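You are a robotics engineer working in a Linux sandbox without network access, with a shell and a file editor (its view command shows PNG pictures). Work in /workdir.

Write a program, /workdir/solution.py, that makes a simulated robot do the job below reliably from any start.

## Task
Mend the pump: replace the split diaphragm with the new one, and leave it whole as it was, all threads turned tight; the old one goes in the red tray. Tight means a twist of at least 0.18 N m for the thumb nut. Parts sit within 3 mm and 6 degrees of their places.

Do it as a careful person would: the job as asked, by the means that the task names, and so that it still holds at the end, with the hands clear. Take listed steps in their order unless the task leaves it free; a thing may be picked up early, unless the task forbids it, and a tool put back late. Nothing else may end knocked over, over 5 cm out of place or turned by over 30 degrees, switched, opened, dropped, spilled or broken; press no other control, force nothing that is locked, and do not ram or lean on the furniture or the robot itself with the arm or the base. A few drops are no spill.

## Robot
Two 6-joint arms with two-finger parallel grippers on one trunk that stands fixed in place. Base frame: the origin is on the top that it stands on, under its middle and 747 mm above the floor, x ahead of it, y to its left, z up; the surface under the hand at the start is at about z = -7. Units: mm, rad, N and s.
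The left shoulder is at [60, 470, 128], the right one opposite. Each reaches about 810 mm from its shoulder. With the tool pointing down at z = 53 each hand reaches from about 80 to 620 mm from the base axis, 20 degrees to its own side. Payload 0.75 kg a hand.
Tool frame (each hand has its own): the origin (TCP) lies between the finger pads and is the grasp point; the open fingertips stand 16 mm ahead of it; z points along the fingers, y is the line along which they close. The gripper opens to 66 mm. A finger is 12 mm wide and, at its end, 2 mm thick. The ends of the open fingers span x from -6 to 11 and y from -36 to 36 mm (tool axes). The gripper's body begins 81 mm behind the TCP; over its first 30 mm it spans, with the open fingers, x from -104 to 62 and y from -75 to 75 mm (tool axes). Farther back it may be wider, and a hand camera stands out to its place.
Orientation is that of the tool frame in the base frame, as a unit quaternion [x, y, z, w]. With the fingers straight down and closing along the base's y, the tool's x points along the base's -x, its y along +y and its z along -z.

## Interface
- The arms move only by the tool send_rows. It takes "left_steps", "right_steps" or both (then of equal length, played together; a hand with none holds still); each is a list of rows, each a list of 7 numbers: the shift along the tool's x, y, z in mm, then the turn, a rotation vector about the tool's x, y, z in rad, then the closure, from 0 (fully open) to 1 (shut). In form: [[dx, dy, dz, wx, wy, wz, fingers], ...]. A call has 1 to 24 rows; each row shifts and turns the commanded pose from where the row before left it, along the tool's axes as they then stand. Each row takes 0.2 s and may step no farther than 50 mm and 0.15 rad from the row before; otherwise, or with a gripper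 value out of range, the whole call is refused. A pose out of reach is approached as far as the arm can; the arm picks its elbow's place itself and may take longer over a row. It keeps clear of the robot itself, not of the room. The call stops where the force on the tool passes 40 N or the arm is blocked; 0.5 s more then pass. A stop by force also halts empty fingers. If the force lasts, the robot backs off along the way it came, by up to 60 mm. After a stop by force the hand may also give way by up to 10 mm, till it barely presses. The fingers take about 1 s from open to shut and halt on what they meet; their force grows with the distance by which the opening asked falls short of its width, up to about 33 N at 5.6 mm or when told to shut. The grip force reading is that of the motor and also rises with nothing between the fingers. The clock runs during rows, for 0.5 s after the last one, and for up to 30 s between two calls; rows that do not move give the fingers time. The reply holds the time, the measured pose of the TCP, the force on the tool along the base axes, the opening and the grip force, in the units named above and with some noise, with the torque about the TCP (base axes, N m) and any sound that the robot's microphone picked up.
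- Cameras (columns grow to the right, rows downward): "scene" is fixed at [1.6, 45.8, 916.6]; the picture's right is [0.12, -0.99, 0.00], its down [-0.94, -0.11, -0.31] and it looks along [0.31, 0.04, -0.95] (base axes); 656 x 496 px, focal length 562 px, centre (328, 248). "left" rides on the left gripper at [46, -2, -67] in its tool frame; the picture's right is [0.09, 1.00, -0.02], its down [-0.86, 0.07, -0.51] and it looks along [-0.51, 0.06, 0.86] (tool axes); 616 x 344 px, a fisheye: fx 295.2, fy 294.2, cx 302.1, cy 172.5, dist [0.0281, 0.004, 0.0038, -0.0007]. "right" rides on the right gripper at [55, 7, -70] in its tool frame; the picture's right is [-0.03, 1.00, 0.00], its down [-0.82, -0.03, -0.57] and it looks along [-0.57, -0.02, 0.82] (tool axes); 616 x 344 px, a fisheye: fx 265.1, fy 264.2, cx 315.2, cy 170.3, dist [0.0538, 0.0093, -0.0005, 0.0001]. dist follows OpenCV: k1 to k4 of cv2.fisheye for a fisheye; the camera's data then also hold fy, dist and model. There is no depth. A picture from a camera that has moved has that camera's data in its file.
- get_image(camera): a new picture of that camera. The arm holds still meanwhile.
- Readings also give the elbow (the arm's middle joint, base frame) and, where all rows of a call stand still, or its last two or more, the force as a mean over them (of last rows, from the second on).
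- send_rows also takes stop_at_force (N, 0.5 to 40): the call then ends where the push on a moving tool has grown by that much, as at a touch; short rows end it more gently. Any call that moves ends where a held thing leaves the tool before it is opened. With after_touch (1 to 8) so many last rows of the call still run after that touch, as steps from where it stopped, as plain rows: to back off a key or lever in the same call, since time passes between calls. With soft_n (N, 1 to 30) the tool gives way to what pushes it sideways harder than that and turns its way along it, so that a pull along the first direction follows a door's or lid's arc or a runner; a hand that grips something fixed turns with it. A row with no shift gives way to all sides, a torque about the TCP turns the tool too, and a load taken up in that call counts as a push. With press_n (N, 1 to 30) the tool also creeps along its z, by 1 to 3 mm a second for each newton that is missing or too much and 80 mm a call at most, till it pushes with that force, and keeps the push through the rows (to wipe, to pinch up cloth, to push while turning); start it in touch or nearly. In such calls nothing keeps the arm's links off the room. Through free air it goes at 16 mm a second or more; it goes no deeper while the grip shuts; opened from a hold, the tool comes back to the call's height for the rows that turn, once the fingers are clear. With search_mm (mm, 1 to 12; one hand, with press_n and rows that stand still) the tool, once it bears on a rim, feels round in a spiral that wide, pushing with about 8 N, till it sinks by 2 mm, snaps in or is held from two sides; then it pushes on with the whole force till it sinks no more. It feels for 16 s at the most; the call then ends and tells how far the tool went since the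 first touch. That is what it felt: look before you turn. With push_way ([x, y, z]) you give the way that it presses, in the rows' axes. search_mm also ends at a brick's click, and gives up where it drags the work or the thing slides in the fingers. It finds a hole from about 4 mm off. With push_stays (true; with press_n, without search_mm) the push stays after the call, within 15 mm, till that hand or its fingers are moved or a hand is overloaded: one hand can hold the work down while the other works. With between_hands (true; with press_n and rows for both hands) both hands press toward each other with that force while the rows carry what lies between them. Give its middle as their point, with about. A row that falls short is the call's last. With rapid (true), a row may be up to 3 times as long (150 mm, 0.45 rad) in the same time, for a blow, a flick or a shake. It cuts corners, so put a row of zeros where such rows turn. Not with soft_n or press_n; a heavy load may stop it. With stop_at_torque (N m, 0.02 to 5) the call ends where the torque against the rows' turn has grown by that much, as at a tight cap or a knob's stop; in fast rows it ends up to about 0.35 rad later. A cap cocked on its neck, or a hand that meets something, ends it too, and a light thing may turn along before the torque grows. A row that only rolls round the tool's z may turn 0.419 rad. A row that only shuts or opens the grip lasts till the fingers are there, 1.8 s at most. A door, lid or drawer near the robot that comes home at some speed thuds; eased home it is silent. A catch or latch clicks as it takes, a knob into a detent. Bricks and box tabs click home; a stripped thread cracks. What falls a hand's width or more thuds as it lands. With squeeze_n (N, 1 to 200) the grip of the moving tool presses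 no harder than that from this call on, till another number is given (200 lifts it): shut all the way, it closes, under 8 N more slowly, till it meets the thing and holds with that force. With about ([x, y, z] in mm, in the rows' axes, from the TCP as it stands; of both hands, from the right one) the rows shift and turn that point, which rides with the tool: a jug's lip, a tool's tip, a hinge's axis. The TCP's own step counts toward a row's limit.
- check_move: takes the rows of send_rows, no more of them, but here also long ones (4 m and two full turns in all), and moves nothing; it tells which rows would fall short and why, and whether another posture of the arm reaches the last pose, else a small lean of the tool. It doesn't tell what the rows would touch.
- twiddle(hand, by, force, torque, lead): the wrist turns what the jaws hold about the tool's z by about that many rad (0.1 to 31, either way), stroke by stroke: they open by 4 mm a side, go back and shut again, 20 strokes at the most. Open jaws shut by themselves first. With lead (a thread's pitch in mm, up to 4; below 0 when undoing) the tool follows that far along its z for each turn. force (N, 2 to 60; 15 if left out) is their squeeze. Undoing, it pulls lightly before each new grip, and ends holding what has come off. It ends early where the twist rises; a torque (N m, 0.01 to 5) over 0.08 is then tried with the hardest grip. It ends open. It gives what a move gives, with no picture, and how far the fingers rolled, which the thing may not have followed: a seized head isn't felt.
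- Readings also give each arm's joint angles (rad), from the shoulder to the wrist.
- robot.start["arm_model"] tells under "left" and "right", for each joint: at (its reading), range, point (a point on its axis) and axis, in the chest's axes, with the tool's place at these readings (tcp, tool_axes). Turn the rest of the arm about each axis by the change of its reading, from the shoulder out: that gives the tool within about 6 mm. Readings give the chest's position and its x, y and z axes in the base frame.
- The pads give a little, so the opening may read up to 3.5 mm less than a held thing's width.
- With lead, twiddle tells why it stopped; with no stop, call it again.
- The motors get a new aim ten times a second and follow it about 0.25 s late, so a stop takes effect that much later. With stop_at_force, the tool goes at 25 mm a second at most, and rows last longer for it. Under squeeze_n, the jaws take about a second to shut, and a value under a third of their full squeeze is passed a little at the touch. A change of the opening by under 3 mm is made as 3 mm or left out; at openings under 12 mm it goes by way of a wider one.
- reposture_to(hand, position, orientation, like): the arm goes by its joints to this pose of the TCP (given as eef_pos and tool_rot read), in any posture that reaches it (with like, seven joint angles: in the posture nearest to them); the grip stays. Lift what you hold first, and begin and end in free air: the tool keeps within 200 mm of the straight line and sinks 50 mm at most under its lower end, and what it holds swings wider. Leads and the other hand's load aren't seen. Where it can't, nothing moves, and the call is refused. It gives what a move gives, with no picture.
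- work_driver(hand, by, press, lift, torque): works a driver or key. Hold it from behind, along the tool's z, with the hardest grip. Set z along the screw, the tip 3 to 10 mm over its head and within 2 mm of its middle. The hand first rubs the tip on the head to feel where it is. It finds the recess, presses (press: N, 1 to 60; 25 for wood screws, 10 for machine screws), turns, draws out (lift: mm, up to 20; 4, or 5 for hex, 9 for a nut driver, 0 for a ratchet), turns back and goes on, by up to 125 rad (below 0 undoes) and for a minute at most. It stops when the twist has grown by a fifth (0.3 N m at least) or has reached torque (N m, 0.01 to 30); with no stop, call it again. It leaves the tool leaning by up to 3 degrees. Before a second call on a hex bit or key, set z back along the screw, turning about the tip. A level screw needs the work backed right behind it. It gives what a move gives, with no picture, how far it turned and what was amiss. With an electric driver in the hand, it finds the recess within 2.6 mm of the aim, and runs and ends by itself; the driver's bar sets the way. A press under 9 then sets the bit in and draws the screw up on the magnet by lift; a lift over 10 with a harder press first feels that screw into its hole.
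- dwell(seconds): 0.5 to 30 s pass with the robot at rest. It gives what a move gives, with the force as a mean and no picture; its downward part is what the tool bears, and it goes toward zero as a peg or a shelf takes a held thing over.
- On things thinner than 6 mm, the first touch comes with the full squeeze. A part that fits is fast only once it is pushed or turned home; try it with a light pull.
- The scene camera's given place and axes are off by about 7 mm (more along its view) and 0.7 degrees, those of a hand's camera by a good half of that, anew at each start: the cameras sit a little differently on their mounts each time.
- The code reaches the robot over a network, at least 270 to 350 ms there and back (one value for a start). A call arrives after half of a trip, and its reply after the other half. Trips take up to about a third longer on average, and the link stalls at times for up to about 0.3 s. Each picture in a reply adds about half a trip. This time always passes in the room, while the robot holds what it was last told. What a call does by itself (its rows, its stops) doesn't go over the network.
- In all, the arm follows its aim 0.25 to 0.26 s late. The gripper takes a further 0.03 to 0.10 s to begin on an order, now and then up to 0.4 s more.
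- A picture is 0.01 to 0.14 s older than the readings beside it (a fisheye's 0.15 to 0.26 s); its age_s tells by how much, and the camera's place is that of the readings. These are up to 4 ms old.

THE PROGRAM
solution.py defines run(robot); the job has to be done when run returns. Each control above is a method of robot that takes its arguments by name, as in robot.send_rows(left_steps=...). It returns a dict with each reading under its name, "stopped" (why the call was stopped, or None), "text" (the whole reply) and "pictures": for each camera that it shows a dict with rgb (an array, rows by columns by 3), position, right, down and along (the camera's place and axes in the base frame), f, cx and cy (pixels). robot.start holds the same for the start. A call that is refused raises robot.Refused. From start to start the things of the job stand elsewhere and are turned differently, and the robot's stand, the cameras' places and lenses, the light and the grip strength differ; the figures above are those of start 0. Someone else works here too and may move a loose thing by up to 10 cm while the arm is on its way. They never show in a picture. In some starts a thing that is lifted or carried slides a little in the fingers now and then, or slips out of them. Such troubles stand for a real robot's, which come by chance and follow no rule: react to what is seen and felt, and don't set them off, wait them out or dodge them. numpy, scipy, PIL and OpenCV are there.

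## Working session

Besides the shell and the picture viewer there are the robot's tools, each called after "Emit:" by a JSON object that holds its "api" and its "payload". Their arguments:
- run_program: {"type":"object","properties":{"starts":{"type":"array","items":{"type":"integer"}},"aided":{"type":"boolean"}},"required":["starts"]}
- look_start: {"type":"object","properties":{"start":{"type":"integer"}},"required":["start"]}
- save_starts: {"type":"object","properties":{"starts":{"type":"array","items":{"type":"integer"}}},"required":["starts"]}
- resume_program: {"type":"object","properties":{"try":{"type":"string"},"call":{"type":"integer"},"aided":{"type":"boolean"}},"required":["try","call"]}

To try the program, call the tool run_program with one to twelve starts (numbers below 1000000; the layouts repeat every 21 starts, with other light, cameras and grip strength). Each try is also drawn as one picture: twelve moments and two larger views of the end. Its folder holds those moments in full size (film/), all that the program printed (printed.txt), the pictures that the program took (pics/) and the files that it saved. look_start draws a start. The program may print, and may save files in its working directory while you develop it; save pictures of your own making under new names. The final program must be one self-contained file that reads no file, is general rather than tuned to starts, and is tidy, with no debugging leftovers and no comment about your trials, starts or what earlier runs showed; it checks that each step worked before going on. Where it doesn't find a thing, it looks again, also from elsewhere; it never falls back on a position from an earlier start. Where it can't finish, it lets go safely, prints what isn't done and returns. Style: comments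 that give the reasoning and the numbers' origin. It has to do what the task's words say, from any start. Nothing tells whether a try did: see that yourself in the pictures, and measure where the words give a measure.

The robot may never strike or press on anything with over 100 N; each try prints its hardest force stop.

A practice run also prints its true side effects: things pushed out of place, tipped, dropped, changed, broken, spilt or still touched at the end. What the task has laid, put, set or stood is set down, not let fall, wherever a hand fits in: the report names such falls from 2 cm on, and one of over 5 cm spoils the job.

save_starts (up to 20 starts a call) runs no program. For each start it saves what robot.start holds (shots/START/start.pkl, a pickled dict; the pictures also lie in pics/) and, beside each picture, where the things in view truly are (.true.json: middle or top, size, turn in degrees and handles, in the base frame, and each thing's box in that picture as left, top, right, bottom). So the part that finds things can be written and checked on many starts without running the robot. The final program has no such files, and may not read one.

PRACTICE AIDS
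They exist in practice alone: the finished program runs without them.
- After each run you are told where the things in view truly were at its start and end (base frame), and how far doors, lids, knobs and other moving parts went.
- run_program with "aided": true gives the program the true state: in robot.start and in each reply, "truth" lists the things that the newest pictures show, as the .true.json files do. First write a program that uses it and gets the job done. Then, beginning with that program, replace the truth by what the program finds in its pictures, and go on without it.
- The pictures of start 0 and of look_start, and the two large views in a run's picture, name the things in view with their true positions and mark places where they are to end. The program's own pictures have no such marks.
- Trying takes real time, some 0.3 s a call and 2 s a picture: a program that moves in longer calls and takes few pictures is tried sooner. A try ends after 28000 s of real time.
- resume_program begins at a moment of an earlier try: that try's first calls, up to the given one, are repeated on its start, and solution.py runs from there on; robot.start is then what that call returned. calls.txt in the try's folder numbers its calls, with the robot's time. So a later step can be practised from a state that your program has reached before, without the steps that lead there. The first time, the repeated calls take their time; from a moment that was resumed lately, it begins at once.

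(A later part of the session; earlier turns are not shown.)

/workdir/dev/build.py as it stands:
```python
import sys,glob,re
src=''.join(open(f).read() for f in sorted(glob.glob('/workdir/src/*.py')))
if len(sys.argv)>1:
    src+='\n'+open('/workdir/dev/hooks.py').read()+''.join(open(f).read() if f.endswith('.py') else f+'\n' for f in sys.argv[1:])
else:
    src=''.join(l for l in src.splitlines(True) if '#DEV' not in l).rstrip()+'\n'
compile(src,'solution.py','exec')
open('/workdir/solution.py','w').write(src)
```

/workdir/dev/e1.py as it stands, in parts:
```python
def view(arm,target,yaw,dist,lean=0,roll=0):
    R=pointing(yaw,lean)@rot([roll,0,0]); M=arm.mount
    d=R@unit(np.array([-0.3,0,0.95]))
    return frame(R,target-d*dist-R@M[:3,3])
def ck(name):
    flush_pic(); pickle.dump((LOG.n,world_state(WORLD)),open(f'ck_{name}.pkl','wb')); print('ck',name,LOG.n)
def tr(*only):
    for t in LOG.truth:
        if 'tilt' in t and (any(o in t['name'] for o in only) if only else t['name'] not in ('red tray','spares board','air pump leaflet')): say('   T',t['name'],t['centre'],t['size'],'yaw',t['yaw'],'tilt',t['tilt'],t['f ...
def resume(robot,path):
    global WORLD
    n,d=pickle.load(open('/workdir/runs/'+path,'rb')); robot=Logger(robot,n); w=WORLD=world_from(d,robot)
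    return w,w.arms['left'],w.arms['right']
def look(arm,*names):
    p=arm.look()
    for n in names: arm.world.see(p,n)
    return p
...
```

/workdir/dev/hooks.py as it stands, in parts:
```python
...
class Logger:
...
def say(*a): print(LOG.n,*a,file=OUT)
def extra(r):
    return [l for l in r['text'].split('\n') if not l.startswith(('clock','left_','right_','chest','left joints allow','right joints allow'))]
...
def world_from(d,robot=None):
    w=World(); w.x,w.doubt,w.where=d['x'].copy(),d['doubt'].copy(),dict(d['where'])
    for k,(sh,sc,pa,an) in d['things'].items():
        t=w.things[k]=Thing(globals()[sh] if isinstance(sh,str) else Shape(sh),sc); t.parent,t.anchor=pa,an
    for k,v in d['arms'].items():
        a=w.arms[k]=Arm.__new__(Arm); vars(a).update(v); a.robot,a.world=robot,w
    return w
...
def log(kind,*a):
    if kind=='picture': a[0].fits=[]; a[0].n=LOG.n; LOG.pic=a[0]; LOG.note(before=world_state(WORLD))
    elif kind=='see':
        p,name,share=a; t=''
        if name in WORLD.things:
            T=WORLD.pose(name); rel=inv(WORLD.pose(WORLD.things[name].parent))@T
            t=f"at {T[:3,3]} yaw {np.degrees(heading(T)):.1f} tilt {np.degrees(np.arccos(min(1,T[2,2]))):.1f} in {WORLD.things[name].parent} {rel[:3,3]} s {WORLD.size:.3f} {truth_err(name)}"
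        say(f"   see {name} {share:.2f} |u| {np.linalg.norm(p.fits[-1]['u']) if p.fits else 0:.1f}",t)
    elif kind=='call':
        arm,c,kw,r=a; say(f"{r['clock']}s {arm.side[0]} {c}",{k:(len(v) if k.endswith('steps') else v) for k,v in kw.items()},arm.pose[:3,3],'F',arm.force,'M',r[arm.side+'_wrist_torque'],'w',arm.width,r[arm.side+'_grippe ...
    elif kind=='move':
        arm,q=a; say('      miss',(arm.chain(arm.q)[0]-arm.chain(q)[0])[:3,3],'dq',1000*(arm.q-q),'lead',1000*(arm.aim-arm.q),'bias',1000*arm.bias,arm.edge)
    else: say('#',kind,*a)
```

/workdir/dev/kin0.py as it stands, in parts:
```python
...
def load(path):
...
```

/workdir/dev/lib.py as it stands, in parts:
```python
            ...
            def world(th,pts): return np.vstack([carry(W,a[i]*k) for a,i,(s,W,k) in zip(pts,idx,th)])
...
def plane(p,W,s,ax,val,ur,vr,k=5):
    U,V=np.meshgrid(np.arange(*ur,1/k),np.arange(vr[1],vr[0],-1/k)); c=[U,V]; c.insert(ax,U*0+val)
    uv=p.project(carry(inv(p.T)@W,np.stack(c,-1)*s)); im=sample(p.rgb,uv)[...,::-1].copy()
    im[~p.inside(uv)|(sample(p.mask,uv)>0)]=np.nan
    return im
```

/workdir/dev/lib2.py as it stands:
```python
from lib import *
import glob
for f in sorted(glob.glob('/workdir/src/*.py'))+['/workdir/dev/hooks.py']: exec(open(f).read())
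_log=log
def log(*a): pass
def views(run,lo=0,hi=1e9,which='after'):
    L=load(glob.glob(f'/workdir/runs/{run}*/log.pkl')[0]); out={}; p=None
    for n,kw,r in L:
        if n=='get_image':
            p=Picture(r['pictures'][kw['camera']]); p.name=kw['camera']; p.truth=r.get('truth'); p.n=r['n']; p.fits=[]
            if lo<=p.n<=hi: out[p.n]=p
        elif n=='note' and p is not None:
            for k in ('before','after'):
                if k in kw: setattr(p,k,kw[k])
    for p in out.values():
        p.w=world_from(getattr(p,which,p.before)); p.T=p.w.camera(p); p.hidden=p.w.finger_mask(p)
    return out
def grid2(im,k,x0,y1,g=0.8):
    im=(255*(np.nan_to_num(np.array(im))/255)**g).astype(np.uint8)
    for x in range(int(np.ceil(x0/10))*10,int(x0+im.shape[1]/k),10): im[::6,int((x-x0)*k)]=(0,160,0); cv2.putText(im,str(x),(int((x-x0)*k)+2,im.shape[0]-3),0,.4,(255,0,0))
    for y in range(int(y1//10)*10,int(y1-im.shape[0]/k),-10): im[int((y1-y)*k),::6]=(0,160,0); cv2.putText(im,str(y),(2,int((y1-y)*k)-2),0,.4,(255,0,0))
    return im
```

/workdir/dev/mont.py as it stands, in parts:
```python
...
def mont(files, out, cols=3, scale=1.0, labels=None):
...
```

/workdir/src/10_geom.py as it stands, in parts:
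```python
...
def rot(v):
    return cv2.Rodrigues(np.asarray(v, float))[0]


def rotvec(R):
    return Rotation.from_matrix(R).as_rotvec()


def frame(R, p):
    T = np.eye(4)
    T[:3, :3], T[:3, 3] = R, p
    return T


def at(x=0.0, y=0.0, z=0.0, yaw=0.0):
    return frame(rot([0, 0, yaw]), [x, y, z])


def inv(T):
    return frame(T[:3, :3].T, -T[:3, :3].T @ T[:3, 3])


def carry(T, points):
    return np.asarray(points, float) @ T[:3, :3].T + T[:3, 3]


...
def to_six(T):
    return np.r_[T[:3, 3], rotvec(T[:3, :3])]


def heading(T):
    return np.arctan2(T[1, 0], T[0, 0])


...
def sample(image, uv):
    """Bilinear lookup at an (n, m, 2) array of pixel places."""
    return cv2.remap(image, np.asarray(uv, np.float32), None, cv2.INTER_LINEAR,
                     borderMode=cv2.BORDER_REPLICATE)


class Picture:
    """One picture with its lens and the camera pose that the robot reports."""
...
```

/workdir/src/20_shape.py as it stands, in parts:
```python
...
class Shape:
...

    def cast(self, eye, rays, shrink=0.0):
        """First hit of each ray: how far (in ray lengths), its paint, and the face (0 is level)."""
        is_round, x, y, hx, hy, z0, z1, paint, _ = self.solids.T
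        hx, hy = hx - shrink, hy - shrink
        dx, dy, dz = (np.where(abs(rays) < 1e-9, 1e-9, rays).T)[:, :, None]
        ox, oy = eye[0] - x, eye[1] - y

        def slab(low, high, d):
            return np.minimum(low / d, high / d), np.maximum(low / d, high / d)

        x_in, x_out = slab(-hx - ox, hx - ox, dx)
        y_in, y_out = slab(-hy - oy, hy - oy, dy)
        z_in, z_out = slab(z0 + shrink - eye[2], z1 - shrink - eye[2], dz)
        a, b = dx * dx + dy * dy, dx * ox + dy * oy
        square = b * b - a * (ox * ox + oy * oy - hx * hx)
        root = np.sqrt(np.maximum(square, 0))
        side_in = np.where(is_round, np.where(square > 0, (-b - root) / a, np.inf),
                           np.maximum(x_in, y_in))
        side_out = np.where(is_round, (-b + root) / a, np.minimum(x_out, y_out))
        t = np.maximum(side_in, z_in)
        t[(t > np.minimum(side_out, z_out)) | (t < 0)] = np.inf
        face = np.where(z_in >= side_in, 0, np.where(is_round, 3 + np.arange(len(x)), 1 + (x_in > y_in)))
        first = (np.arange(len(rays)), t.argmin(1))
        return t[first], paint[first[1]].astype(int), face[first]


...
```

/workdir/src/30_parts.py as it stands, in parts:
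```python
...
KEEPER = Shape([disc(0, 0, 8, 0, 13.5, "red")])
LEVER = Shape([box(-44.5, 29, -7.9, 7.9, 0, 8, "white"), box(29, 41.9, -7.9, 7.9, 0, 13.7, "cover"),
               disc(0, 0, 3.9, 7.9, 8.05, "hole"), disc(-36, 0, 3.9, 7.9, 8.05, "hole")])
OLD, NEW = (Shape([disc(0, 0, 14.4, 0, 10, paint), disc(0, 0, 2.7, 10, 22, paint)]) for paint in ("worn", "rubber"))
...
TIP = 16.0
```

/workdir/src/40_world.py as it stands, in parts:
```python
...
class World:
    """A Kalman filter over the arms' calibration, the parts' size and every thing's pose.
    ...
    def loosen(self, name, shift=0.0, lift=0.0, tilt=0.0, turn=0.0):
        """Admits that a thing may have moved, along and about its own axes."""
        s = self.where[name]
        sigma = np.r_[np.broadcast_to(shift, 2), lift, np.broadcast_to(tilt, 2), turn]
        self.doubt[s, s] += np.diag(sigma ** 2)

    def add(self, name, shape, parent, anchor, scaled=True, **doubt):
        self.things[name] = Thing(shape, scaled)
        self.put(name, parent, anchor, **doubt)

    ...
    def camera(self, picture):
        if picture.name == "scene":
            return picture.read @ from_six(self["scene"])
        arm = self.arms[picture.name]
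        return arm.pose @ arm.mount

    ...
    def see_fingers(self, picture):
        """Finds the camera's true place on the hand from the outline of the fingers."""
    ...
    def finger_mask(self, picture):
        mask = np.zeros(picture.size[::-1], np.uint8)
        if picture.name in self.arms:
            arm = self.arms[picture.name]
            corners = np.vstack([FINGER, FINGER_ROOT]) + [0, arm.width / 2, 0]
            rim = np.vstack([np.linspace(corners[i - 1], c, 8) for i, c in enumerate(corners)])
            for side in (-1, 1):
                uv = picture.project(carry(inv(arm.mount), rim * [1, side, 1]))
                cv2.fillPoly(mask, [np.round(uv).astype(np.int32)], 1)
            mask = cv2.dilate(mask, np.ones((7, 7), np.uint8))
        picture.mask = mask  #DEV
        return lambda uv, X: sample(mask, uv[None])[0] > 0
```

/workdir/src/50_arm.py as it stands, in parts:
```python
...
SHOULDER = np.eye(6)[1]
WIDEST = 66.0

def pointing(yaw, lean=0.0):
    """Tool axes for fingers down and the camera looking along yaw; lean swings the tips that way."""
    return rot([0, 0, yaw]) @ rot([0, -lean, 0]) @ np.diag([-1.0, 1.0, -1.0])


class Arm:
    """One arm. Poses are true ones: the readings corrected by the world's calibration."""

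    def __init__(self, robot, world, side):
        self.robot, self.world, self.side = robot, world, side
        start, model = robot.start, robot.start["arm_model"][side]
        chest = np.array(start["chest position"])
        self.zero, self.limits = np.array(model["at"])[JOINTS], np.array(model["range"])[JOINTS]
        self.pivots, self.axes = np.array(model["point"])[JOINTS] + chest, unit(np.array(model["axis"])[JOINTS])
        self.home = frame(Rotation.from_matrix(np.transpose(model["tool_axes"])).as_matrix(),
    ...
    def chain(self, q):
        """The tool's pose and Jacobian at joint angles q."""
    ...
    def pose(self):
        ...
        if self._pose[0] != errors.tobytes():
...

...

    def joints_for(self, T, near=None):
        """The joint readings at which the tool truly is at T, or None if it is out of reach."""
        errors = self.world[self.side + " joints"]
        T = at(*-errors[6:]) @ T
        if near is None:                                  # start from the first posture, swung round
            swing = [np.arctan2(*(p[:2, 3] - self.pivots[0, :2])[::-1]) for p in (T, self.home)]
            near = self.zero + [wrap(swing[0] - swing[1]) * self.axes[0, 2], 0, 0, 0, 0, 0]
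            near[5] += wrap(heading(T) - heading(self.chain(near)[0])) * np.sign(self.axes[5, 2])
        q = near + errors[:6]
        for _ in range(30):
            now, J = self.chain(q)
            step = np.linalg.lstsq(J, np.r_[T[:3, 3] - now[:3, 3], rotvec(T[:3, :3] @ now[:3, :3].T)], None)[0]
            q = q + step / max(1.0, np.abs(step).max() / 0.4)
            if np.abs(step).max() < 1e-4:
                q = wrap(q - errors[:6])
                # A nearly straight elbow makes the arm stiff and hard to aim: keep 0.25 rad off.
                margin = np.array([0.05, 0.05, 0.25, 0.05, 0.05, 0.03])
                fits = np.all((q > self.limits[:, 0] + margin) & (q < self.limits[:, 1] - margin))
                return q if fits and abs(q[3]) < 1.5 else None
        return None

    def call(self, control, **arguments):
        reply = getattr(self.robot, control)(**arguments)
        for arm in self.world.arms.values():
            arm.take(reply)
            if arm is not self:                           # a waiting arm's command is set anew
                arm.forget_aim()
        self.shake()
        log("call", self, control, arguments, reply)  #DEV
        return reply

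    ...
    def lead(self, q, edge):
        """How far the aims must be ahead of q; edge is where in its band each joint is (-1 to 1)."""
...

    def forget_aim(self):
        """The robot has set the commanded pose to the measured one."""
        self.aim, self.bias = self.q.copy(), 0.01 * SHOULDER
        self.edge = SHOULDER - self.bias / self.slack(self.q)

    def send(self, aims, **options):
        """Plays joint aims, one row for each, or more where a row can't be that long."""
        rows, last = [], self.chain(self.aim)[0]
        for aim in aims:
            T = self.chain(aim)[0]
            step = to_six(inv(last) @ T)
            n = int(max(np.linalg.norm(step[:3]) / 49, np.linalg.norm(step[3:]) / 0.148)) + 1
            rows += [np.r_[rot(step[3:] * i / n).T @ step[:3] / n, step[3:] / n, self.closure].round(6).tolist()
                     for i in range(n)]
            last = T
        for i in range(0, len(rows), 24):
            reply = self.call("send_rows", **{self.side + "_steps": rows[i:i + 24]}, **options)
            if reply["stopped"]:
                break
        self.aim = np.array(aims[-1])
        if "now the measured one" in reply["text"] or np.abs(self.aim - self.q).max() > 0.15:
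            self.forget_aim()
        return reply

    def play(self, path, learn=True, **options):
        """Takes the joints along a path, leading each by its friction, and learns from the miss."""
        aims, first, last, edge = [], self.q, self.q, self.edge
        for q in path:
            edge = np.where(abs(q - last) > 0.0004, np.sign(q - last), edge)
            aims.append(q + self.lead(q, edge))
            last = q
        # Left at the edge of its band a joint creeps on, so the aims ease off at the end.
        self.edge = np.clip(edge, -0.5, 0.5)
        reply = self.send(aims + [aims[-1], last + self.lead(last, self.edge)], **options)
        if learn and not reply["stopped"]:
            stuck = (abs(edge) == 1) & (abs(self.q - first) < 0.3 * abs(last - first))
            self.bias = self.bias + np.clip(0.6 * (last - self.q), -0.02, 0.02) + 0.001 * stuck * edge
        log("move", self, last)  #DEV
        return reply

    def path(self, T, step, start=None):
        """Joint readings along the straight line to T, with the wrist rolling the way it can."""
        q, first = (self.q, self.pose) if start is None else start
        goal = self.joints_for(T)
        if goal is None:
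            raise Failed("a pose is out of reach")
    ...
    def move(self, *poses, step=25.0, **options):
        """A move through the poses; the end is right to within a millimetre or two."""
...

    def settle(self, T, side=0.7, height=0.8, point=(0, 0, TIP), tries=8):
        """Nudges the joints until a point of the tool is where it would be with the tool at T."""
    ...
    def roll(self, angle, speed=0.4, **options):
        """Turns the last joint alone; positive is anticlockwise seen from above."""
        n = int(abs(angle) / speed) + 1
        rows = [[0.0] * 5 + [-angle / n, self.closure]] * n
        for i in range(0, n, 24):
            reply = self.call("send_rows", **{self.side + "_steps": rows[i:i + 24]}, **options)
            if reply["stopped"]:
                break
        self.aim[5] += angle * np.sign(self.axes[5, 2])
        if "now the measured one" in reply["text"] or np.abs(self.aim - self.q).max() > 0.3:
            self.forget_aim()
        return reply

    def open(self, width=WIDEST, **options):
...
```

```bash
cd /workdir && ls runs/011_start17/film; python3 - <<'E'
import json,glob,numpy as np
for k in range(20):
    f=glob.glob(f'/workdir/shots/{k}/pics/*scene.true.json')
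    if not f: print(k,'-'); continue
    d=json.load(open(f[0])); d=d['things'] if isinstance(d,dict) else d
    T={t['name']:t for t in d}; c=T.get('pump cover') or T.get('air pump'); t=T.get('red tray'); l=T.get('air pump leaflet')
    print(k,c and (c['centre'],c['yaw'],round(np.hypot(c['centre'][0]-60,c['centre'][1]+470)),round(np.hypot(c['centre'][0]-60,c['centre'][1]-470))),'tray',t and (t['centre'],round(np.hypot(t['centre'][0]-60,t['centre'][1]-470))),'leaf',l and (l['centre'],l['yaw']),'new',T.get('new diaphragm',{}).get('centre'),'board',T.get('spares board',{}).get('centre'))
E
```

```text
00_207s.png
01_221s.png
02_248s.png
03_261s.png
04_278s.png
05_313s.png
06_331s.png
07_368s.png
08_387s.png
09_410s.png
10_456s.png
11_460s.png
0 ([226.0, 32.0, 27.0], -74.0, 529, 468) tray ([379.0, -33.0, 3.0], 596) leaf ([590.0, 83.0, 126.0], -101.0) new [301.0, 301.0, 4.0] board [410.0, 329.0, -3.0]
1 ([197.0, 199.0, 33.0], -52.0, 683, 304) tray ([213.0, -28.0, 7.0], 521) leaf ([472.0, 240.0, 130.0], -103.0) new [204.0, 479.0, 8.0] board [309.0, 401.0, 1.0]
2 -
3 ([284.0, 69.0, 28.0], -164.0, 584, 459) tray ([299.0, -142.0, 4.0], 657) leaf ([522.0, -106.0, 127.0], -105.0) new [310.0, 224.0, 5.0] board [503.0, 204.0, -2.0]
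4 ([334.0, 68.0, 34.0], -81.0, 604, 486) tray ([386.0, -107.0, 6.0], 663) leaf ([522.0, 223.0, 128.0], -81.0) new [366.0, 321.0, 14.0] board [309.0, 310.0, 0.0]
5 ([341.0, 96.0, 32.0], -87.0, 632, 468) tray ([310.0, -89.0, 9.0], 612) leaf ([547.0, 4.0, 131.0], -69.0) new [243.0, 258.0, 18.0] board [225.0, 289.0, 3.0]
6 -
7 ([263.0, 62.0, 27.0], -103.0, 569, 456) tray ([281.0, -104.0, 3.0], 615) leaf ([467.0, -25.0, 126.0], -96.0) new [302.0, 238.0, 4.0] board [204.0, 292.0, -3.0]
8 ([331.0, 333.0, 26.0], -95.0, 847, 304) tray None leaf ([467.0, 138.0, 125.0], -96.0) new [185.0, 330.0, 11.0] board [211.0, 354.0, -4.0]
9 ([160.0, 69.0, 36.0], -80.0, 548, 413) tray ([257.0, -109.0, 8.0], 612) leaf ([468.0, 150.0, 130.0], -78.0) new [195.0, 264.0, 18.0] board [210.0, 258.0, 2.0]
10 -
11 -
12 ([275.0, 49.0, 38.0], -11.0, 562, 473) tray ([237.0, -82.0, 11.0], 580) leaf ([488.0, 203.0, 132.0], -94.0) new [265.0, 330.0, 20.0] board [275.0, 359.0, 4.0]
13 ([212.0, 98.0, 35.0], -76.0, 588, 402) tray ([300.0, -113.0, 10.0], 630) leaf ([517.0, -23.0, 132.0], -96.0) new [310.0, 295.0, 19.0] board [304.0, 318.0, 4.0]
14 ([232.0, 151.0, 37.0], -14.0, 644, 362) tray None leaf ([491.0, 198.0, 133.0], -86.0) new [317.0, 283.0, 11.0] board [198.0, 357.0, 4.0]
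15 -
16 ([266.0, 59.0, 30.0], -95.0, 568, 460) tray ([353.0, -90.0, 3.0], 632) leaf ([507.0, 96.0, 126.0], -88.0) new [143.0, 303.0, 5.0] board [248.0, 372.0, -3.0]
17 ([217.0, 59.0, 36.0], -72.0, 552, 440) tray ([356.0, -136.0, 8.0], 674) leaf ([548.0, 44.0, 130.0], -96.0) new [313.0, 370.0, 9.0] board [251.0, 265.0, 2.0]
18 -
19 ([224.0, 124.0, 34.0], -80.0, 616, 383) tray None leaf ([542.0, 182.0, 130.0], -98.0) new [404.0, 409.0, 8.0] board [241.0, 409.0, 1.0]
```

View /workdir/runs/011_start17/film.png

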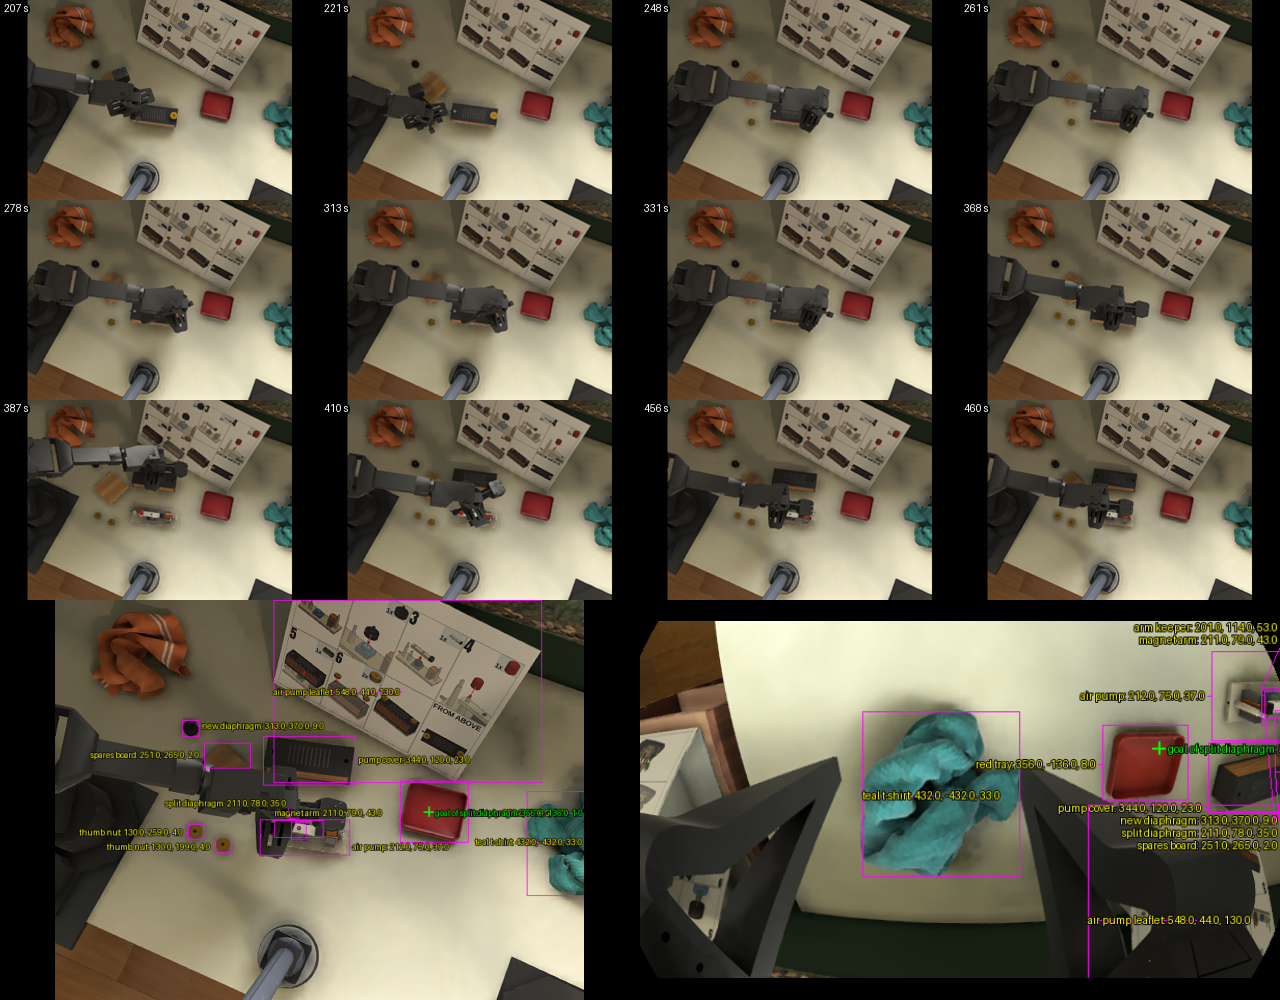

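```bash
cd /workdir && cat > dev/e2.py <<'E'
def run(robot):
    global WORLD
    robot=Logger(robot); w=WORLD=World(); L=Arm(robot,w,'left'); R=Arm(robot,w,'right')
    L.move(frame(pointing(0),[280,420,260]))
    def scene():
        p=Picture(robot.get_image(camera='scene')['pictures']['scene']); p.name='scene'; log('picture',p)
    q=np.array([1.2,0.1,1.55,0,-0.08,0])
    R.play(list(np.linspace(R.q,q,20)[1:])); scene(); R.open(0); scene()
    R.roll(np.pi/2); scene(); R.roll(-np.pi); scene()
E
python3 dev/build.py dev/e1.py dev/e2.py
```

```text
(no output)
```

Emit:
{"api": "run_program", "payload": {"starts": [17], "aided": true}}

```text
start 17: the program ran to its end; ended at 17 s after 9 calls; force stops 0; side effects: none; picture: runs/012_start17/film.png
truly, at the start (base frame, mm): air pump middle [215.0, 65.0, 35.0], turned -72.0 degrees; pump cover middle [217.0, 59.0, 36.0], turned -72.0 degrees; new diaphragm middle [313.0, 370.0, 9.0], turned -102.0 degrees; thumb nut middle [195.0, 127.0, 68.0], turned -72.0 degrees; thumb nut middle [239.0, -8.0, 69.0], turned -131.0 degrees; scrap top [356.0, -136.0, 1.0], turned -80.0 degrees; red tray middle [356.0, -136.0, 8.0], turned -80.0 degrees; spares board middle [251.0, 265.0, 2.0], turned -19.0 degrees; air pump leaflet middle [548.0, 44.0, 130.0], turned -96.0 degrees; teal t-shirt middle [432.0, -432.0, 33.0], its own corners (two of the hem, then the upper outer ends) [[459.0, -491.0, -1.0], [410.0, -443.0, -1.0], [439.0, -326.0, -1.0], [470.0, -407.0, -1.0]], the middle of its top edge [453.0, -416.0, 74.0], 17% lying open
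truly, at the end (base frame, mm): air pump middle [215.0, 65.0, 35.0], turned -72.0 degrees; pump cover middle [217.0, 59.0, 36.0], turned -72.0 degrees; new diaphragm middle [313.0, 370.0, 9.0], turned -102.0 degrees; thumb nut middle [195.0, 127.0, 68.0], turned -72.0 degrees; thumb nut middle [239.0, -8.0, 69.0], turned -131.0 degrees; scrap top [356.0, -136.0, 1.0], turned -80.0 degrees; orange towel middle [401.0, 548.0, 19.0], its own corners [[308.0, 553.0, -1.0], [353.0, 465.0, -2.0], [422.0, 429.0, 0.0], [491.0, 626.0, -2.0]], 23% lying open; spares board middle [251.0, 265.0, 2.0], turned -19.0 degrees; air pump leaflet middle [548.0, 44.0, 130.0], turned -96.0 degrees
```

```bash
cd /workdir && cat > dev/an9.py <<'E'
from lib2 import *
V=list(views('012').values())
ims=[]
for p,ax in zip(V,(0,0,1,1)):
    ims.append(grid2(plane(p,p.w.arms['right'].pose,1,ax,0,(-130,130),(-240,30),3.4),3.4,-130,30,.55))
mont(ims,'/workdir/view/a.png',2,1)
E
cd dev && python3 an9.py
```

```text
(no output)
```

View /workdir/view/a.png

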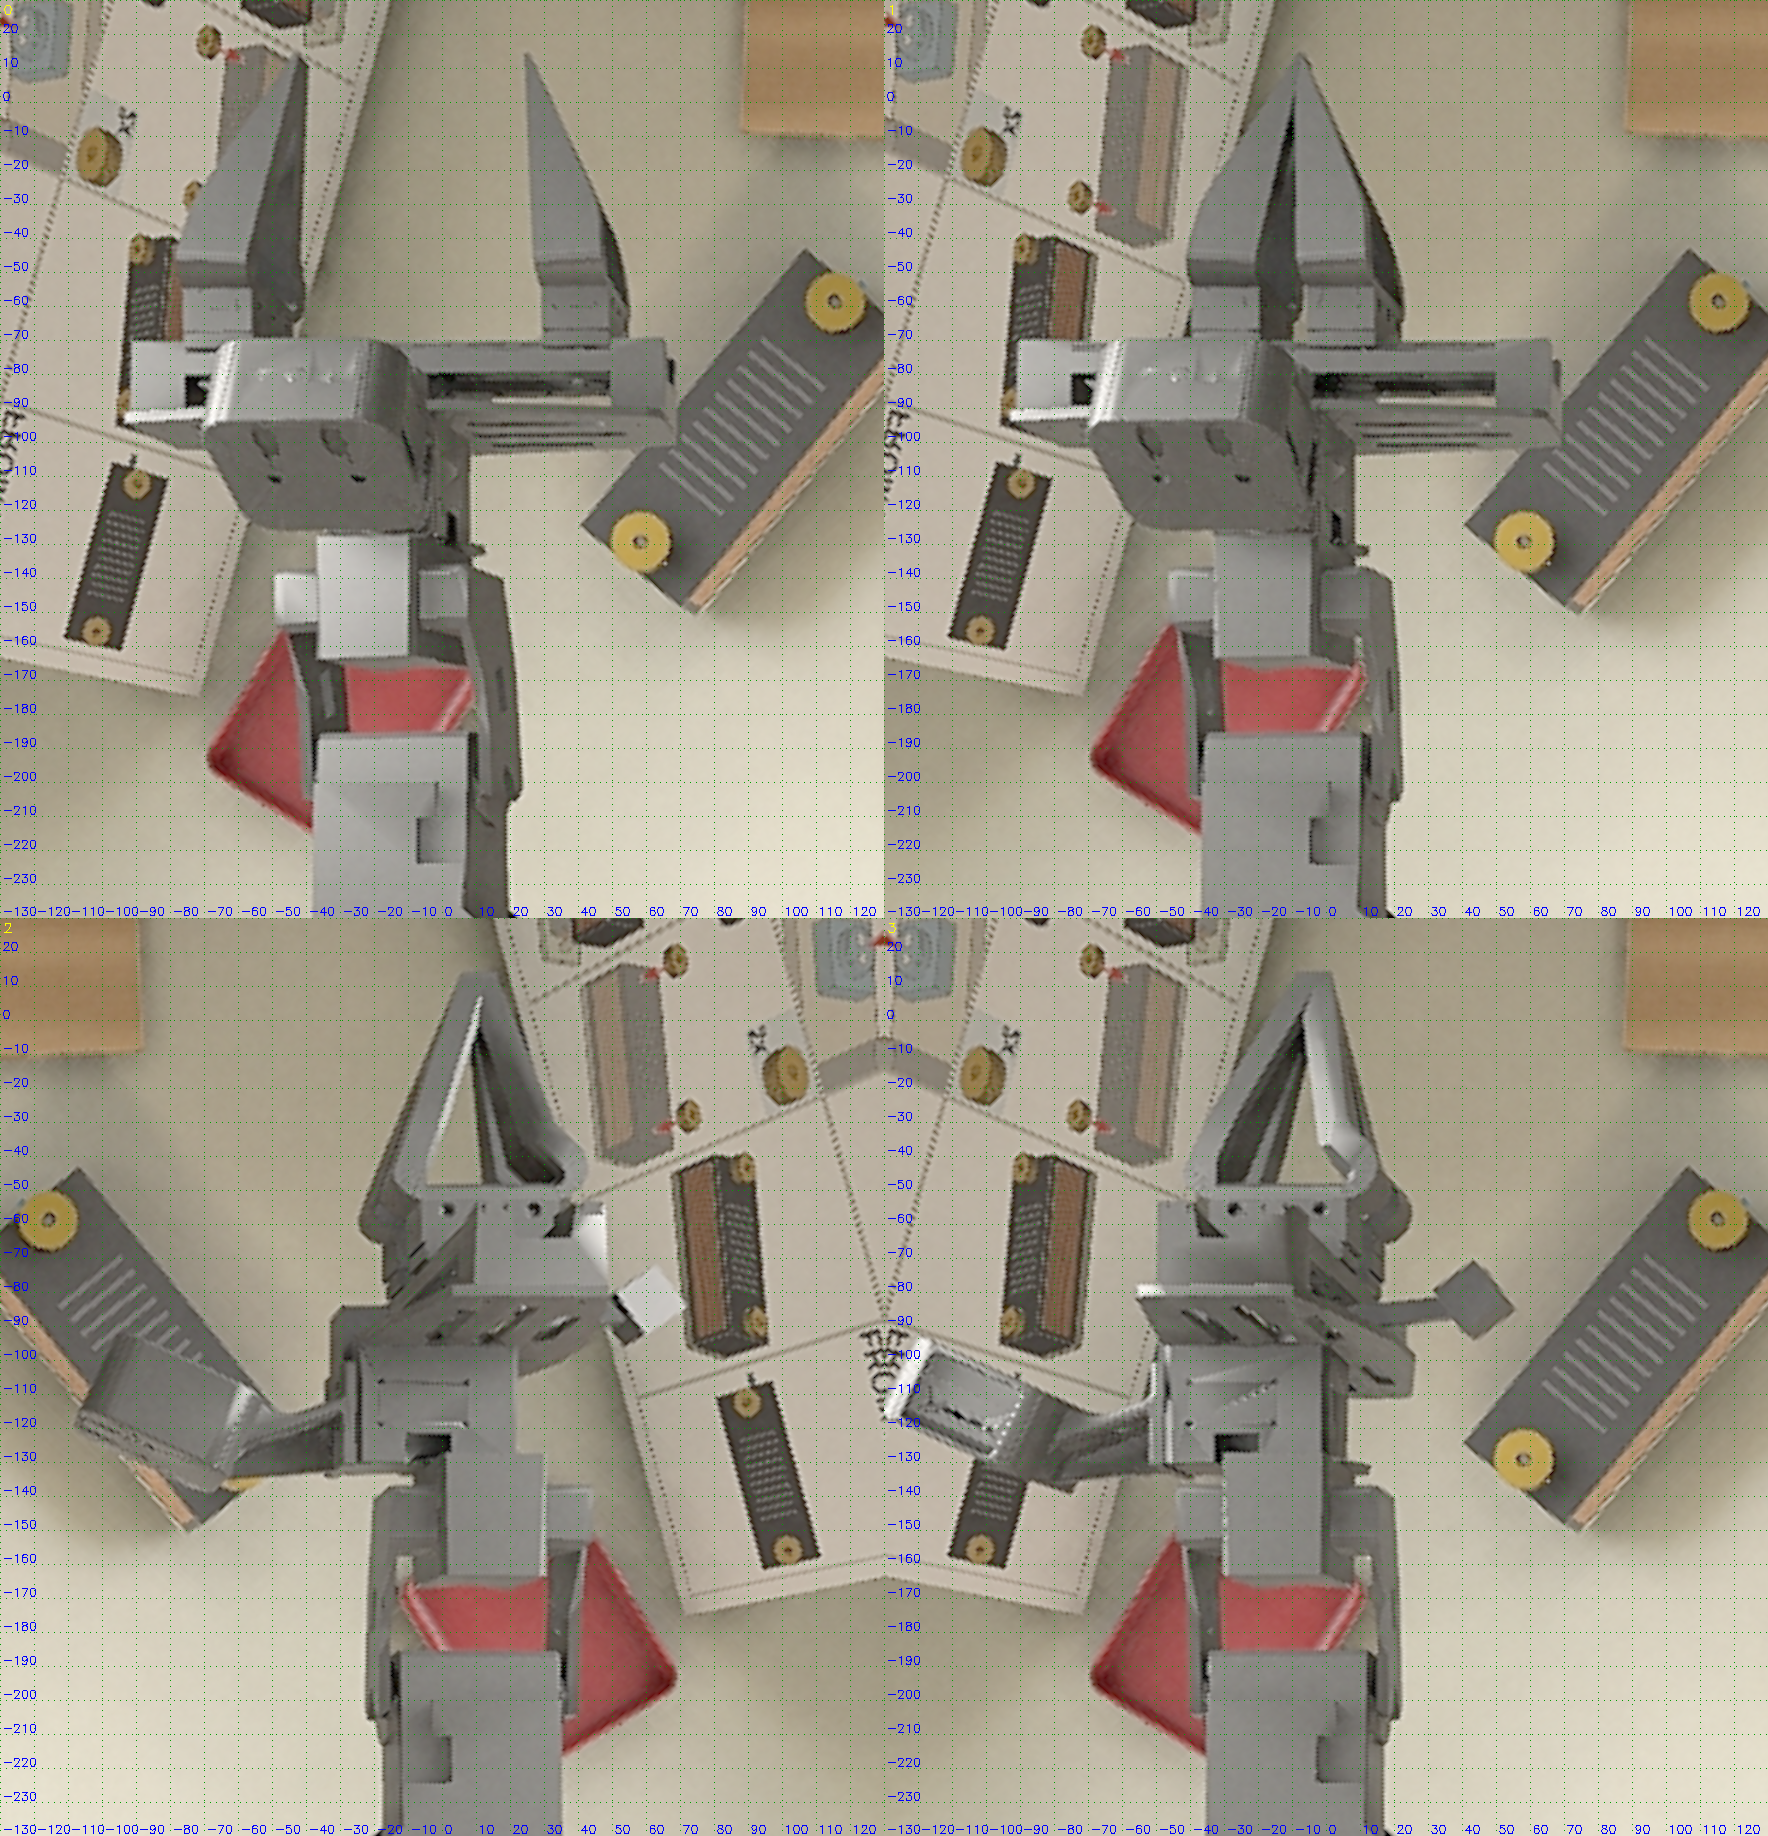

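```bash
cd /workdir && python3 - <<'E'
s=open('src/30_parts.py').read()
s=s.rstrip()+'''
# The hand as balls (x, y, z, radius) in the tool frame, for keeping clear of things.
FINGER_BALLS = np.array([(0.5, 2, 12.5, 3.5), (6, 2, 12.5, 3.5), (-1.5, 4, 4, 4.5), (6.5, 4, 4, 4.5),
                         (-4, 7, -7, 6), (7.5, 7, -7, 6), (-8, 11, -21, 9), (8, 11, -21, 9),
                         (-15, 15, -43, 14), (15, 15, -43, 14)])
BODY_BALLS = np.array([(x, y, -77, 19) for x in (-6, 14) for y in (-62, -38, -13, 13, 38, 62)]
                      + [(-6, 0, -110, 36), (-52, 0, -122, 22), (-73, 0, -115, 30), (-96, 0, -108, 28),
                         (0, 0, -155, 32), (0, 0, -200, 36)])


'''
open('src/30_parts.py','w').write(s)

s=open('src/20_shape.py').read()
s=s.replace('''    def cast(self''','''    def distance(self, points):
        """How far each point is from the shape; below zero inside it."""
        is_round, x, y, hx, hy, z0, z1, _, _ = self.solids.T
        dx, dy = abs(points[:, :1] - x), abs(points[:, 1:2] - y)
        out = np.stack([np.where(is_round, np.hypot(dx, dy), dx) - hx, np.where(is_round, -np.inf, dy - hy),
                        np.maximum(z0 - points[:, 2:], points[:, 2:] - z1)])
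        return (np.linalg.norm(np.maximum(out, 0), axis=0) + np.minimum(out.max(0), 0)).min(1)

    def cast(self''')
open('src/20_shape.py','w').write(s)

s=open('src/40_world.py').read()
s=s.replace('''        return lambda uv, X: sample(mask, uv[None])[0] > 0
''','''        balls = np.vstack([arm.balls(arm.q) for side, arm in self.arms.items() if side != picture.name])
        centres = carry(inv(self.camera(picture)), balls[:, :3])

        def hidden(uv, X):
            part = np.clip(X @ centres.T / (X * X).sum(1)[:, None], 0, 1)
            behind_arm = np.linalg.norm(part[..., None] * X[:, None] - centres, axis=2) < balls[:, 3]
            return (sample(mask, uv[None])[0] > 0) | behind_arm.any(1)

        return hidden

    def room(self, balls, ignore=()):
        """The least gap between the balls and the things."""
        gaps = [np.inf]
        for name, thing in self.things.items():
            if name not in ignore and thing.parent not in self.arms:
                size = self.size if thing.scaled else 1.0
                local = carry(inv(self.pose(name)), balls[:, :3]) / size
                gaps.append((thing.shape.distance(local) * size - balls[:, 3]).min())
        return min(gaps)
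''')
open('src/40_world.py','w').write(s)

s=open('src/50_arm.py').read()
s=s.replace('''class Arm:
''','''def leaning(way, lean, roll):
    """Tool axes with the tips swung toward the heading `way`, then rolled about themselves."""
    return pointing(way, lean) @ rot([0, 0, -roll])


def gap_between(a, b):
    return (np.linalg.norm(a[:, None, :3] - b[:, :3], axis=2) - a[:, 3:] - b[:, 3]).min()


class Arm:
''')
s=s.replace('''    def joints_for(self''','''    def balls(self, q, width=None):
        """The hand and forearm at joint readings q, as balls in the base frame."""
        errors = self.world[self.side + " joints"]
        T, J = self.chain(q + errors[:6])
        T = at(*errors[6:]) @ T
        finger = FINGER_BALLS + [0, (self.width if width is None else width) / 2, 0, 0]
        hand = np.vstack([finger, finger * [1, -1, 1, 1], [*carry(self.stated_mount, [0, 0, -10]), 15], BODY_BALLS])
        hand[:, :3] = carry(T, hand[:, :3])
        return np.vstack([hand] + [[*(hand[-1, :3] + back * J[3:, 3]), 34] for back in range(45, 300, 45)])

    def joints_for(self''')
s=s.replace("return q if fits and abs(q[3]) < 1.5 else None","return q if fits and abs(q[3]) < 1.3 and q[4] > 0.3 else None")
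a=s.index('    def send(self'); b=s.index('    def play(self')
s=s[:a]+'''    def send(self, aims, **options):
        """Plays joint aims, one row for each, or more where a row can't be that long."""
        rows, last = [], self.chain(self.aim)[0]
        for aim in aims:
            T = self.chain(aim)[0]
            step = to_six(inv(last) @ T)
            n = int(max(np.linalg.norm(step[:3]) / 49, np.linalg.norm(step[3:]) / 0.148)) + 1
            rows += [np.r_[rot(step[3:] * i / n).T @ step[:3], step[3:]] / n for i in range(n)]
            last = T
        return self.send_rows(rows, aims[-1], **options)

    def send_rows(self, rows, aim, **options):
        for i in range(0, len(rows), 24):
            steps = {self.side + "_steps": [np.r_[row, self.closure].round(6).tolist() for row in rows[i:i + 24]]}
            for arm in self.world.arms.values():
                if arm.pressing and arm is not self:      # rows of zeros keep its push alive
                    steps[arm.side + "_steps"] = [[0.0] * 6 + [arm.closure]] * len(rows[i:i + 24])
            reply = self.call("send_rows", **steps, **options)
            if reply["stopped"]:
                break
        self.aim = np.array(aim)
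        for arm in self.world.arms.values():
            if "now the measured one" in reply["text"] or not arm.pressing and (
                    arm is not self or np.abs(arm.aim - arm.q).max() > 0.25):
                arm.forget_aim()
        return reply

    def press(self, force):
        """Bears down with the fingertips. The aims are set off joint by joint, by torque over
        stiffness; an aim that merely lay lower would push a leaning hand sideways as hard."""
        T, J = self.chain(self.q)
        lever = J[2] + np.cross(J[3:].T, TIP * T[:3, 2])[:, 2]
        give = -force * lever / 1000 / STIFFNESS
        self.edge = np.clip(give / 0.005, -1, 1)
        aim = self.q + give + self.lead(self.q, self.edge)
        self.pressing = True
        reply = self.send(np.linspace(self.aim, aim, 5)[[1, 2, 3, 4, 4]])
        self.pressing &= force > 0
        return reply

'''+s[b:]
a=s.index('        rows = [[0.0] * 5 + [-angle / n')
s=s[:a]+'''        aim = self.aim + np.eye(6)[5] * angle * np.sign(self.axes[5, 2])
        return self.send_rows([[0, 0, 0, 0, 0, -angle / n]] * n, aim, **options)

    def open(self, width=WIDEST, **options):
        self.closure = float(np.clip(1 - width / WIDEST, 0, 1))
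        return self.send_rows(np.zeros((2, 6)), self.aim, **options)


'''
s=s.replace('''            if arm is not self:                           # a waiting arm's command is set anew
                arm.forget_aim()
''','')
s=s.replace("self.aim, self.bias = self.q.copy(), 0.01 * SHOULDER","self.aim, self.bias, self.pressing = self.q.copy(), 0.01 * SHOULDER, False")
s=s.replace("WIDEST = 66.0","STIFFNESS = np.array([43, 265, 227, 78, 37, 10.4])      # N m per rad\nWIDEST = 66.0")
open('src/50_arm.py','w').write(s)
s=open('dev/e1.py').read()
s=s.replace("    return w,w.arms['left'],w.arms['right']","    for a in w.arms.values(): a.pressing=getattr(a,'pressing',False)\n    return w,w.arms['left'],w.arms['right']")
open('dev/e1.py','w').write(s)
h=open('dev/hooks.py').read()
h=h.replace("extra(r) or '')\n","extra(r) or '')\n        for o in WORLD.arms.values():\n            if o is not arm and o.pressing: say('        other',o.pose[:3,3],'F',o.force)\n")
open('dev/hooks.py','w').write(h)
E
cat > dev/an9.py <<'E'
from lib2 import *
import pickle
w=world_from(pickle.load(open('/workdir/runs/011_start17/ck_keeper.pkl','rb'))[1]); L,R=w.arms['left'],w.arms['right']
P=w.pose('pump'); s=w.size
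def plan(part,up,spots,width,ign):
    G=[]
    for yaw in np.radians(np.arange(0,360,15)):
        for lean in (0,-.3,.3):
            T=frame(pointing(heading(P)+yaw,lean),carry(w.pose(part),[0,0,up]))@at(z=-TIP+3); q=L.joints_for(T)
            if q is None: continue
            b=L.balls(q,width); r=w.room(b,[part]+ign)
            if r>1.0: G.append((yaw,lean,np.vstack([b,b+[0,0,20,0]]),r))
    for spot in spots:
        p=carry(P,np.array(spot)*s); az=np.arctan2(*(p[:2]-R.pivots[0,:2])[::-1]); H=[]
        for way in np.radians(np.arange(-60,61,20)):
            for lean in (.35,.55,.75,.95):
                for roll in np.radians(np.arange(0,360,30)):
                    T=frame(leaning(az+way,lean,roll),p)@at(-3,0,-TIP); q=R.joints_for(T)
                    if q is None: continue
                    b=R.balls(q,0); r=min(w.room(np.delete(b,[0,1,2,3,10,11,12,13],0),ign),(b[20:,2]-b[20:,3]).min()-w.table)
                    if r>3: H.append((way,lean,roll,b,r))
        for ll in (0,.3):
          for hl in (.35,.55,.75,.95):
            c=[(gap_between(g[2],h[3]),np.degrees(g[0]),g[1],np.degrees(h[0]),h[1],np.degrees(h[2]),h[4]) for g in G for h in H if abs(g[1])==ll and h[1]==hl]
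            if c: print(part,spot,np.array(max(c)))
plan('keeper',6,[(-20,0,42),(8,0,42)],22,[])
plan('old',6,[(-45,0,50),(49,0,49),(22,0,12),(-9,23,12)],36,['lever','keeper'])
E
cd dev && time python3 an9.py
```

```text
keeper (-20, 0, 42) [-21.  225.    0.   60.    0.3  30.   11.1]
keeper (-20, 0, 42) [-14.6 210.    0.   40.    0.6 180.    9. ]
keeper (-20, 0, 42) [  0.5 345.    0.   60.    0.8 180.    6.1]
keeper (-20, 0, 42) [  9.8 195.    0.   60.    0.9 330.    3.4]
keeper (-20, 0, 42) [ -9.1 195.   -0.3  60.    0.3 150.   11.9]
keeper (-20, 0, 42) [  4.9 195.   -0.3  60.    0.6 150.    9. ]
keeper (-20, 0, 42) [ 18.5  15.    0.3  60.    0.8 150.    5.3]
keeper (-20, 0, 42) [ 16.5 180.   -0.3  60.    0.9 330.    3.4]
keeper (8, 0, 42) [-10.2 210.    0.   40.    0.3 180.    7.3]
keeper (8, 0, 42) [  1.9 225.    0.   40.    0.6 180.    4. ]
keeper (8, 0, 42) [ -3.9   0.    0.  -60.    0.8 210.    8.1]
keeper (8, 0, 42) [  7.5 165.   -0.3  60.    0.3 150.    6.5]
keeper (8, 0, 42) [ 24.  165.   -0.3  60.    0.6 150.    3.2]
keeper (8, 0, 42) [  8.  255.    0.3 -40.    0.8 330.    6.8]
old (-45, 0, 50) [-22.3   0.    0.  -60.    0.3 270.   10.9]
old (-45, 0, 50) [-20.7  60.    0.  -60.    0.6 120.    8.5]
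old (-45, 0, 50) [-15.7  15.    0.  -60.    0.8 300.   12.1]
old (-45, 0, 50) [ -7.8  30.    0.  -60.    0.9 330.   14.6]
old (-45, 0, 50) [-14.8  30.   -0.3 -60.    0.3 150.    8.8]
old (-45, 0, 50) [ -7.4  75.   -0.3 -60.    0.6 120.    8.5]
old (-45, 0, 50) [  3.6  30.   -0.3 -60.    0.8 150.   13.6]
old (-45, 0, 50) [ 13.7  45.   -0.3 -60.    0.9 150.   14.3]
old (49, 0, 49) [-23.7 135.    0.  -60.    0.3 120.    9.6]
old (49, 0, 49) [-19.5 105.    0.  -60.    0.6  90.    8.5]
old (49, 0, 49) [ -1.4 105.    0.  -40.    0.8 210.    7.4]
old (49, 0, 49) [ -8.1 120.   -0.3 -60.    0.3 240.    4. ]
old (49, 0, 49) [ -4.3 105.   -0.3 -60.    0.6  90.    8.5]
old (49, 0, 49) [ 16.6 105.   -0.3 -40.    0.8 210.    7.4]
real	0m7.447s
user	0m7.521s
sys	0m0.066s
```

```bash
cd /workdir && cat > dev/e2.py <<'E'
def run(robot):
    w,L,R=resume(robot,'010_start17/ck_open.pkl'); s=w.size
    w.add('old',OLD,'pump',at(-9,0,22)); w.add('lever',LEVER,'pump',at(-9,0,34)); w.add('keeper',KEEPER,'pump',at(-45,0,42))
    w.loosen('pump',shift=1,turn=.01); look(L,'pump','lever','keeper')
    L.open(30); L.move(frame(pointing(1),[200,300,150]))
    R.move(frame(pointing(.5),[200,-240,120]))
    for g in (66,30): R.open(g); w.see_fingers(R.look())
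    R.open(); mid=carry(w.pose('pump'),[10,0,40]); az=np.arctan2(*(mid[:2]-R.pivots[0,:2])[::-1])
    for dy,dist,lean,roll in ((0,200,.3,0),(-1.2,170,.1,-.2),(-2.4,160,-.3,0),(1.2,170,.1,.2),(2.4,160,-.4,0)):
        try: R.move(view(R,mid,az+dy,dist,lean,roll)); look(R,'pump','keeper','lever','cover')
        except Failed as e: say(e)
    R.open(0)
    H=lambda back,up:at(z=up)@frame(leaning(az+np.radians(60),.55,np.radians(150)),carry(w.pose('pump'),np.array([6,0,42])*s))@at(-3,0,-TIP-back)
    R.move(at(40,-60,0)@H(40,40))
    n='keeper'; G=lambda dz:frame(pointing(heading(w.pose('pump'))+np.radians(165),-.3),carry(w.pose(n),[0,0,6+dz]))@at(-2,0,-TIP+3)
    L.move(G(70)); look(L,'pump',n); L.move(G(18)); L.settle(G(18)); look(L,'pump',n); L.move(G(0),step=5); L.settle(G(0)); look(L,'pump',n); L.open(0)
    R.move(H(20,15),step=10); w.loosen('pump',shift=1,turn=.01); look(L,'pump',n); look(R,'pump','lever'); R.move(H(0,6),step=5); R.settle(H(0,6)); look(R,'pump','lever'); look(L); R.move(H(0,1),step=3); ck('keeper')
    R.press(10); R.press(20); look(L); tr('keeper','air pump','arm');  R.press(28)
    A=L.chain(L.aim)[0]
    for dz in range(10,27,2):
        q=L.aim.copy()
        for _ in range(3):
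            T,J=L.chain(q); D=at(z=dz)@A; q=q+np.linalg.solve(J,np.r_[D[:3,3]-T[:3,3],rotvec(D[:3,:3]@T[:3,:3].T)])
        z=L.pose[2,3]; L.send([q,q,q]); look(L); tr('keeper','air pump')
        if L.pose[2,3]>G(8)[2,3]: break
    R.press(0); ck('pulled')
E
python3 dev/build.py dev/e1.py dev/e2.py
```

```text
(no output)
```

Emit:
{"api": "resume_program", "payload": {"try": "010_start17", "call": 246, "aided": true}}

```text
start 17: the program ran to its end; ended at 558 s after 70 calls; force stops 1, the hardest at 40 N; side effects: ap arm is still touched; ap keeper is still touched; picture: runs/013_start17/film.png
truly, at the start (base frame, mm): air pump middle [215.0, 65.0, 35.0], turned -72.0 degrees; pump cover middle [217.0, 59.0, 36.0], turned -72.0 degrees; new diaphragm middle [313.0, 370.0, 9.0], turned -102.0 degrees; thumb nut middle [195.0, 127.0, 68.0], turned -72.0 degrees; thumb nut middle [239.0, -8.0, 69.0], turned -131.0 degrees; scrap top [356.0, -136.0, 1.0], turned -80.0 degrees; red tray middle [356.0, -136.0, 8.0], turned -80.0 degrees; spares board middle [251.0, 265.0, 2.0], turned -19.0 degrees; air pump leaflet middle [548.0, 44.0, 130.0], turned -96.0 degrees; teal t-shirt middle [432.0, -432.0, 33.0], its own corners (two of the hem, then the upper outer ends) [[459.0, -491.0, -1.0], [410.0, -443.0, -1.0], [439.0, -326.0, -1.0], [470.0, -407.0, -1.0]], the middle of its top edge [453.0, -416.0, 74.0], 17% lying open
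truly, at the end (base frame, mm): air pump middle [212.0, 75.0, 40.0], turned -74.0 degrees; magnet arm middle [210.0, 78.0, 46.0], turned -75.0 degrees; pump cover middle [344.0, 120.0, 23.0], turned -73.0 degrees; new diaphragm middle [313.0, 370.0, 9.0], turned -102.0 degrees; arm keeper middle [200.0, 113.0, 58.0], turned -75.0 degrees; thumb nut middle [130.0, 199.0, 4.0], turned -178.0 degrees; thumb nut middle [130.0, 259.0, 4.0], turned -66.0 degrees; split diaphragm middle [211.0, 78.0, 38.0], turned -74.0 degrees; spares board middle [251.0, 265.0, 2.0], turned -19.0 degrees; red tray middle [356.0, -136.0, 8.0], turned -80.0 degrees; air pump leaflet middle [548.0, 44.0, 130.0], turned -96.0 degrees
ck keeper 293
ck pulled 316
```

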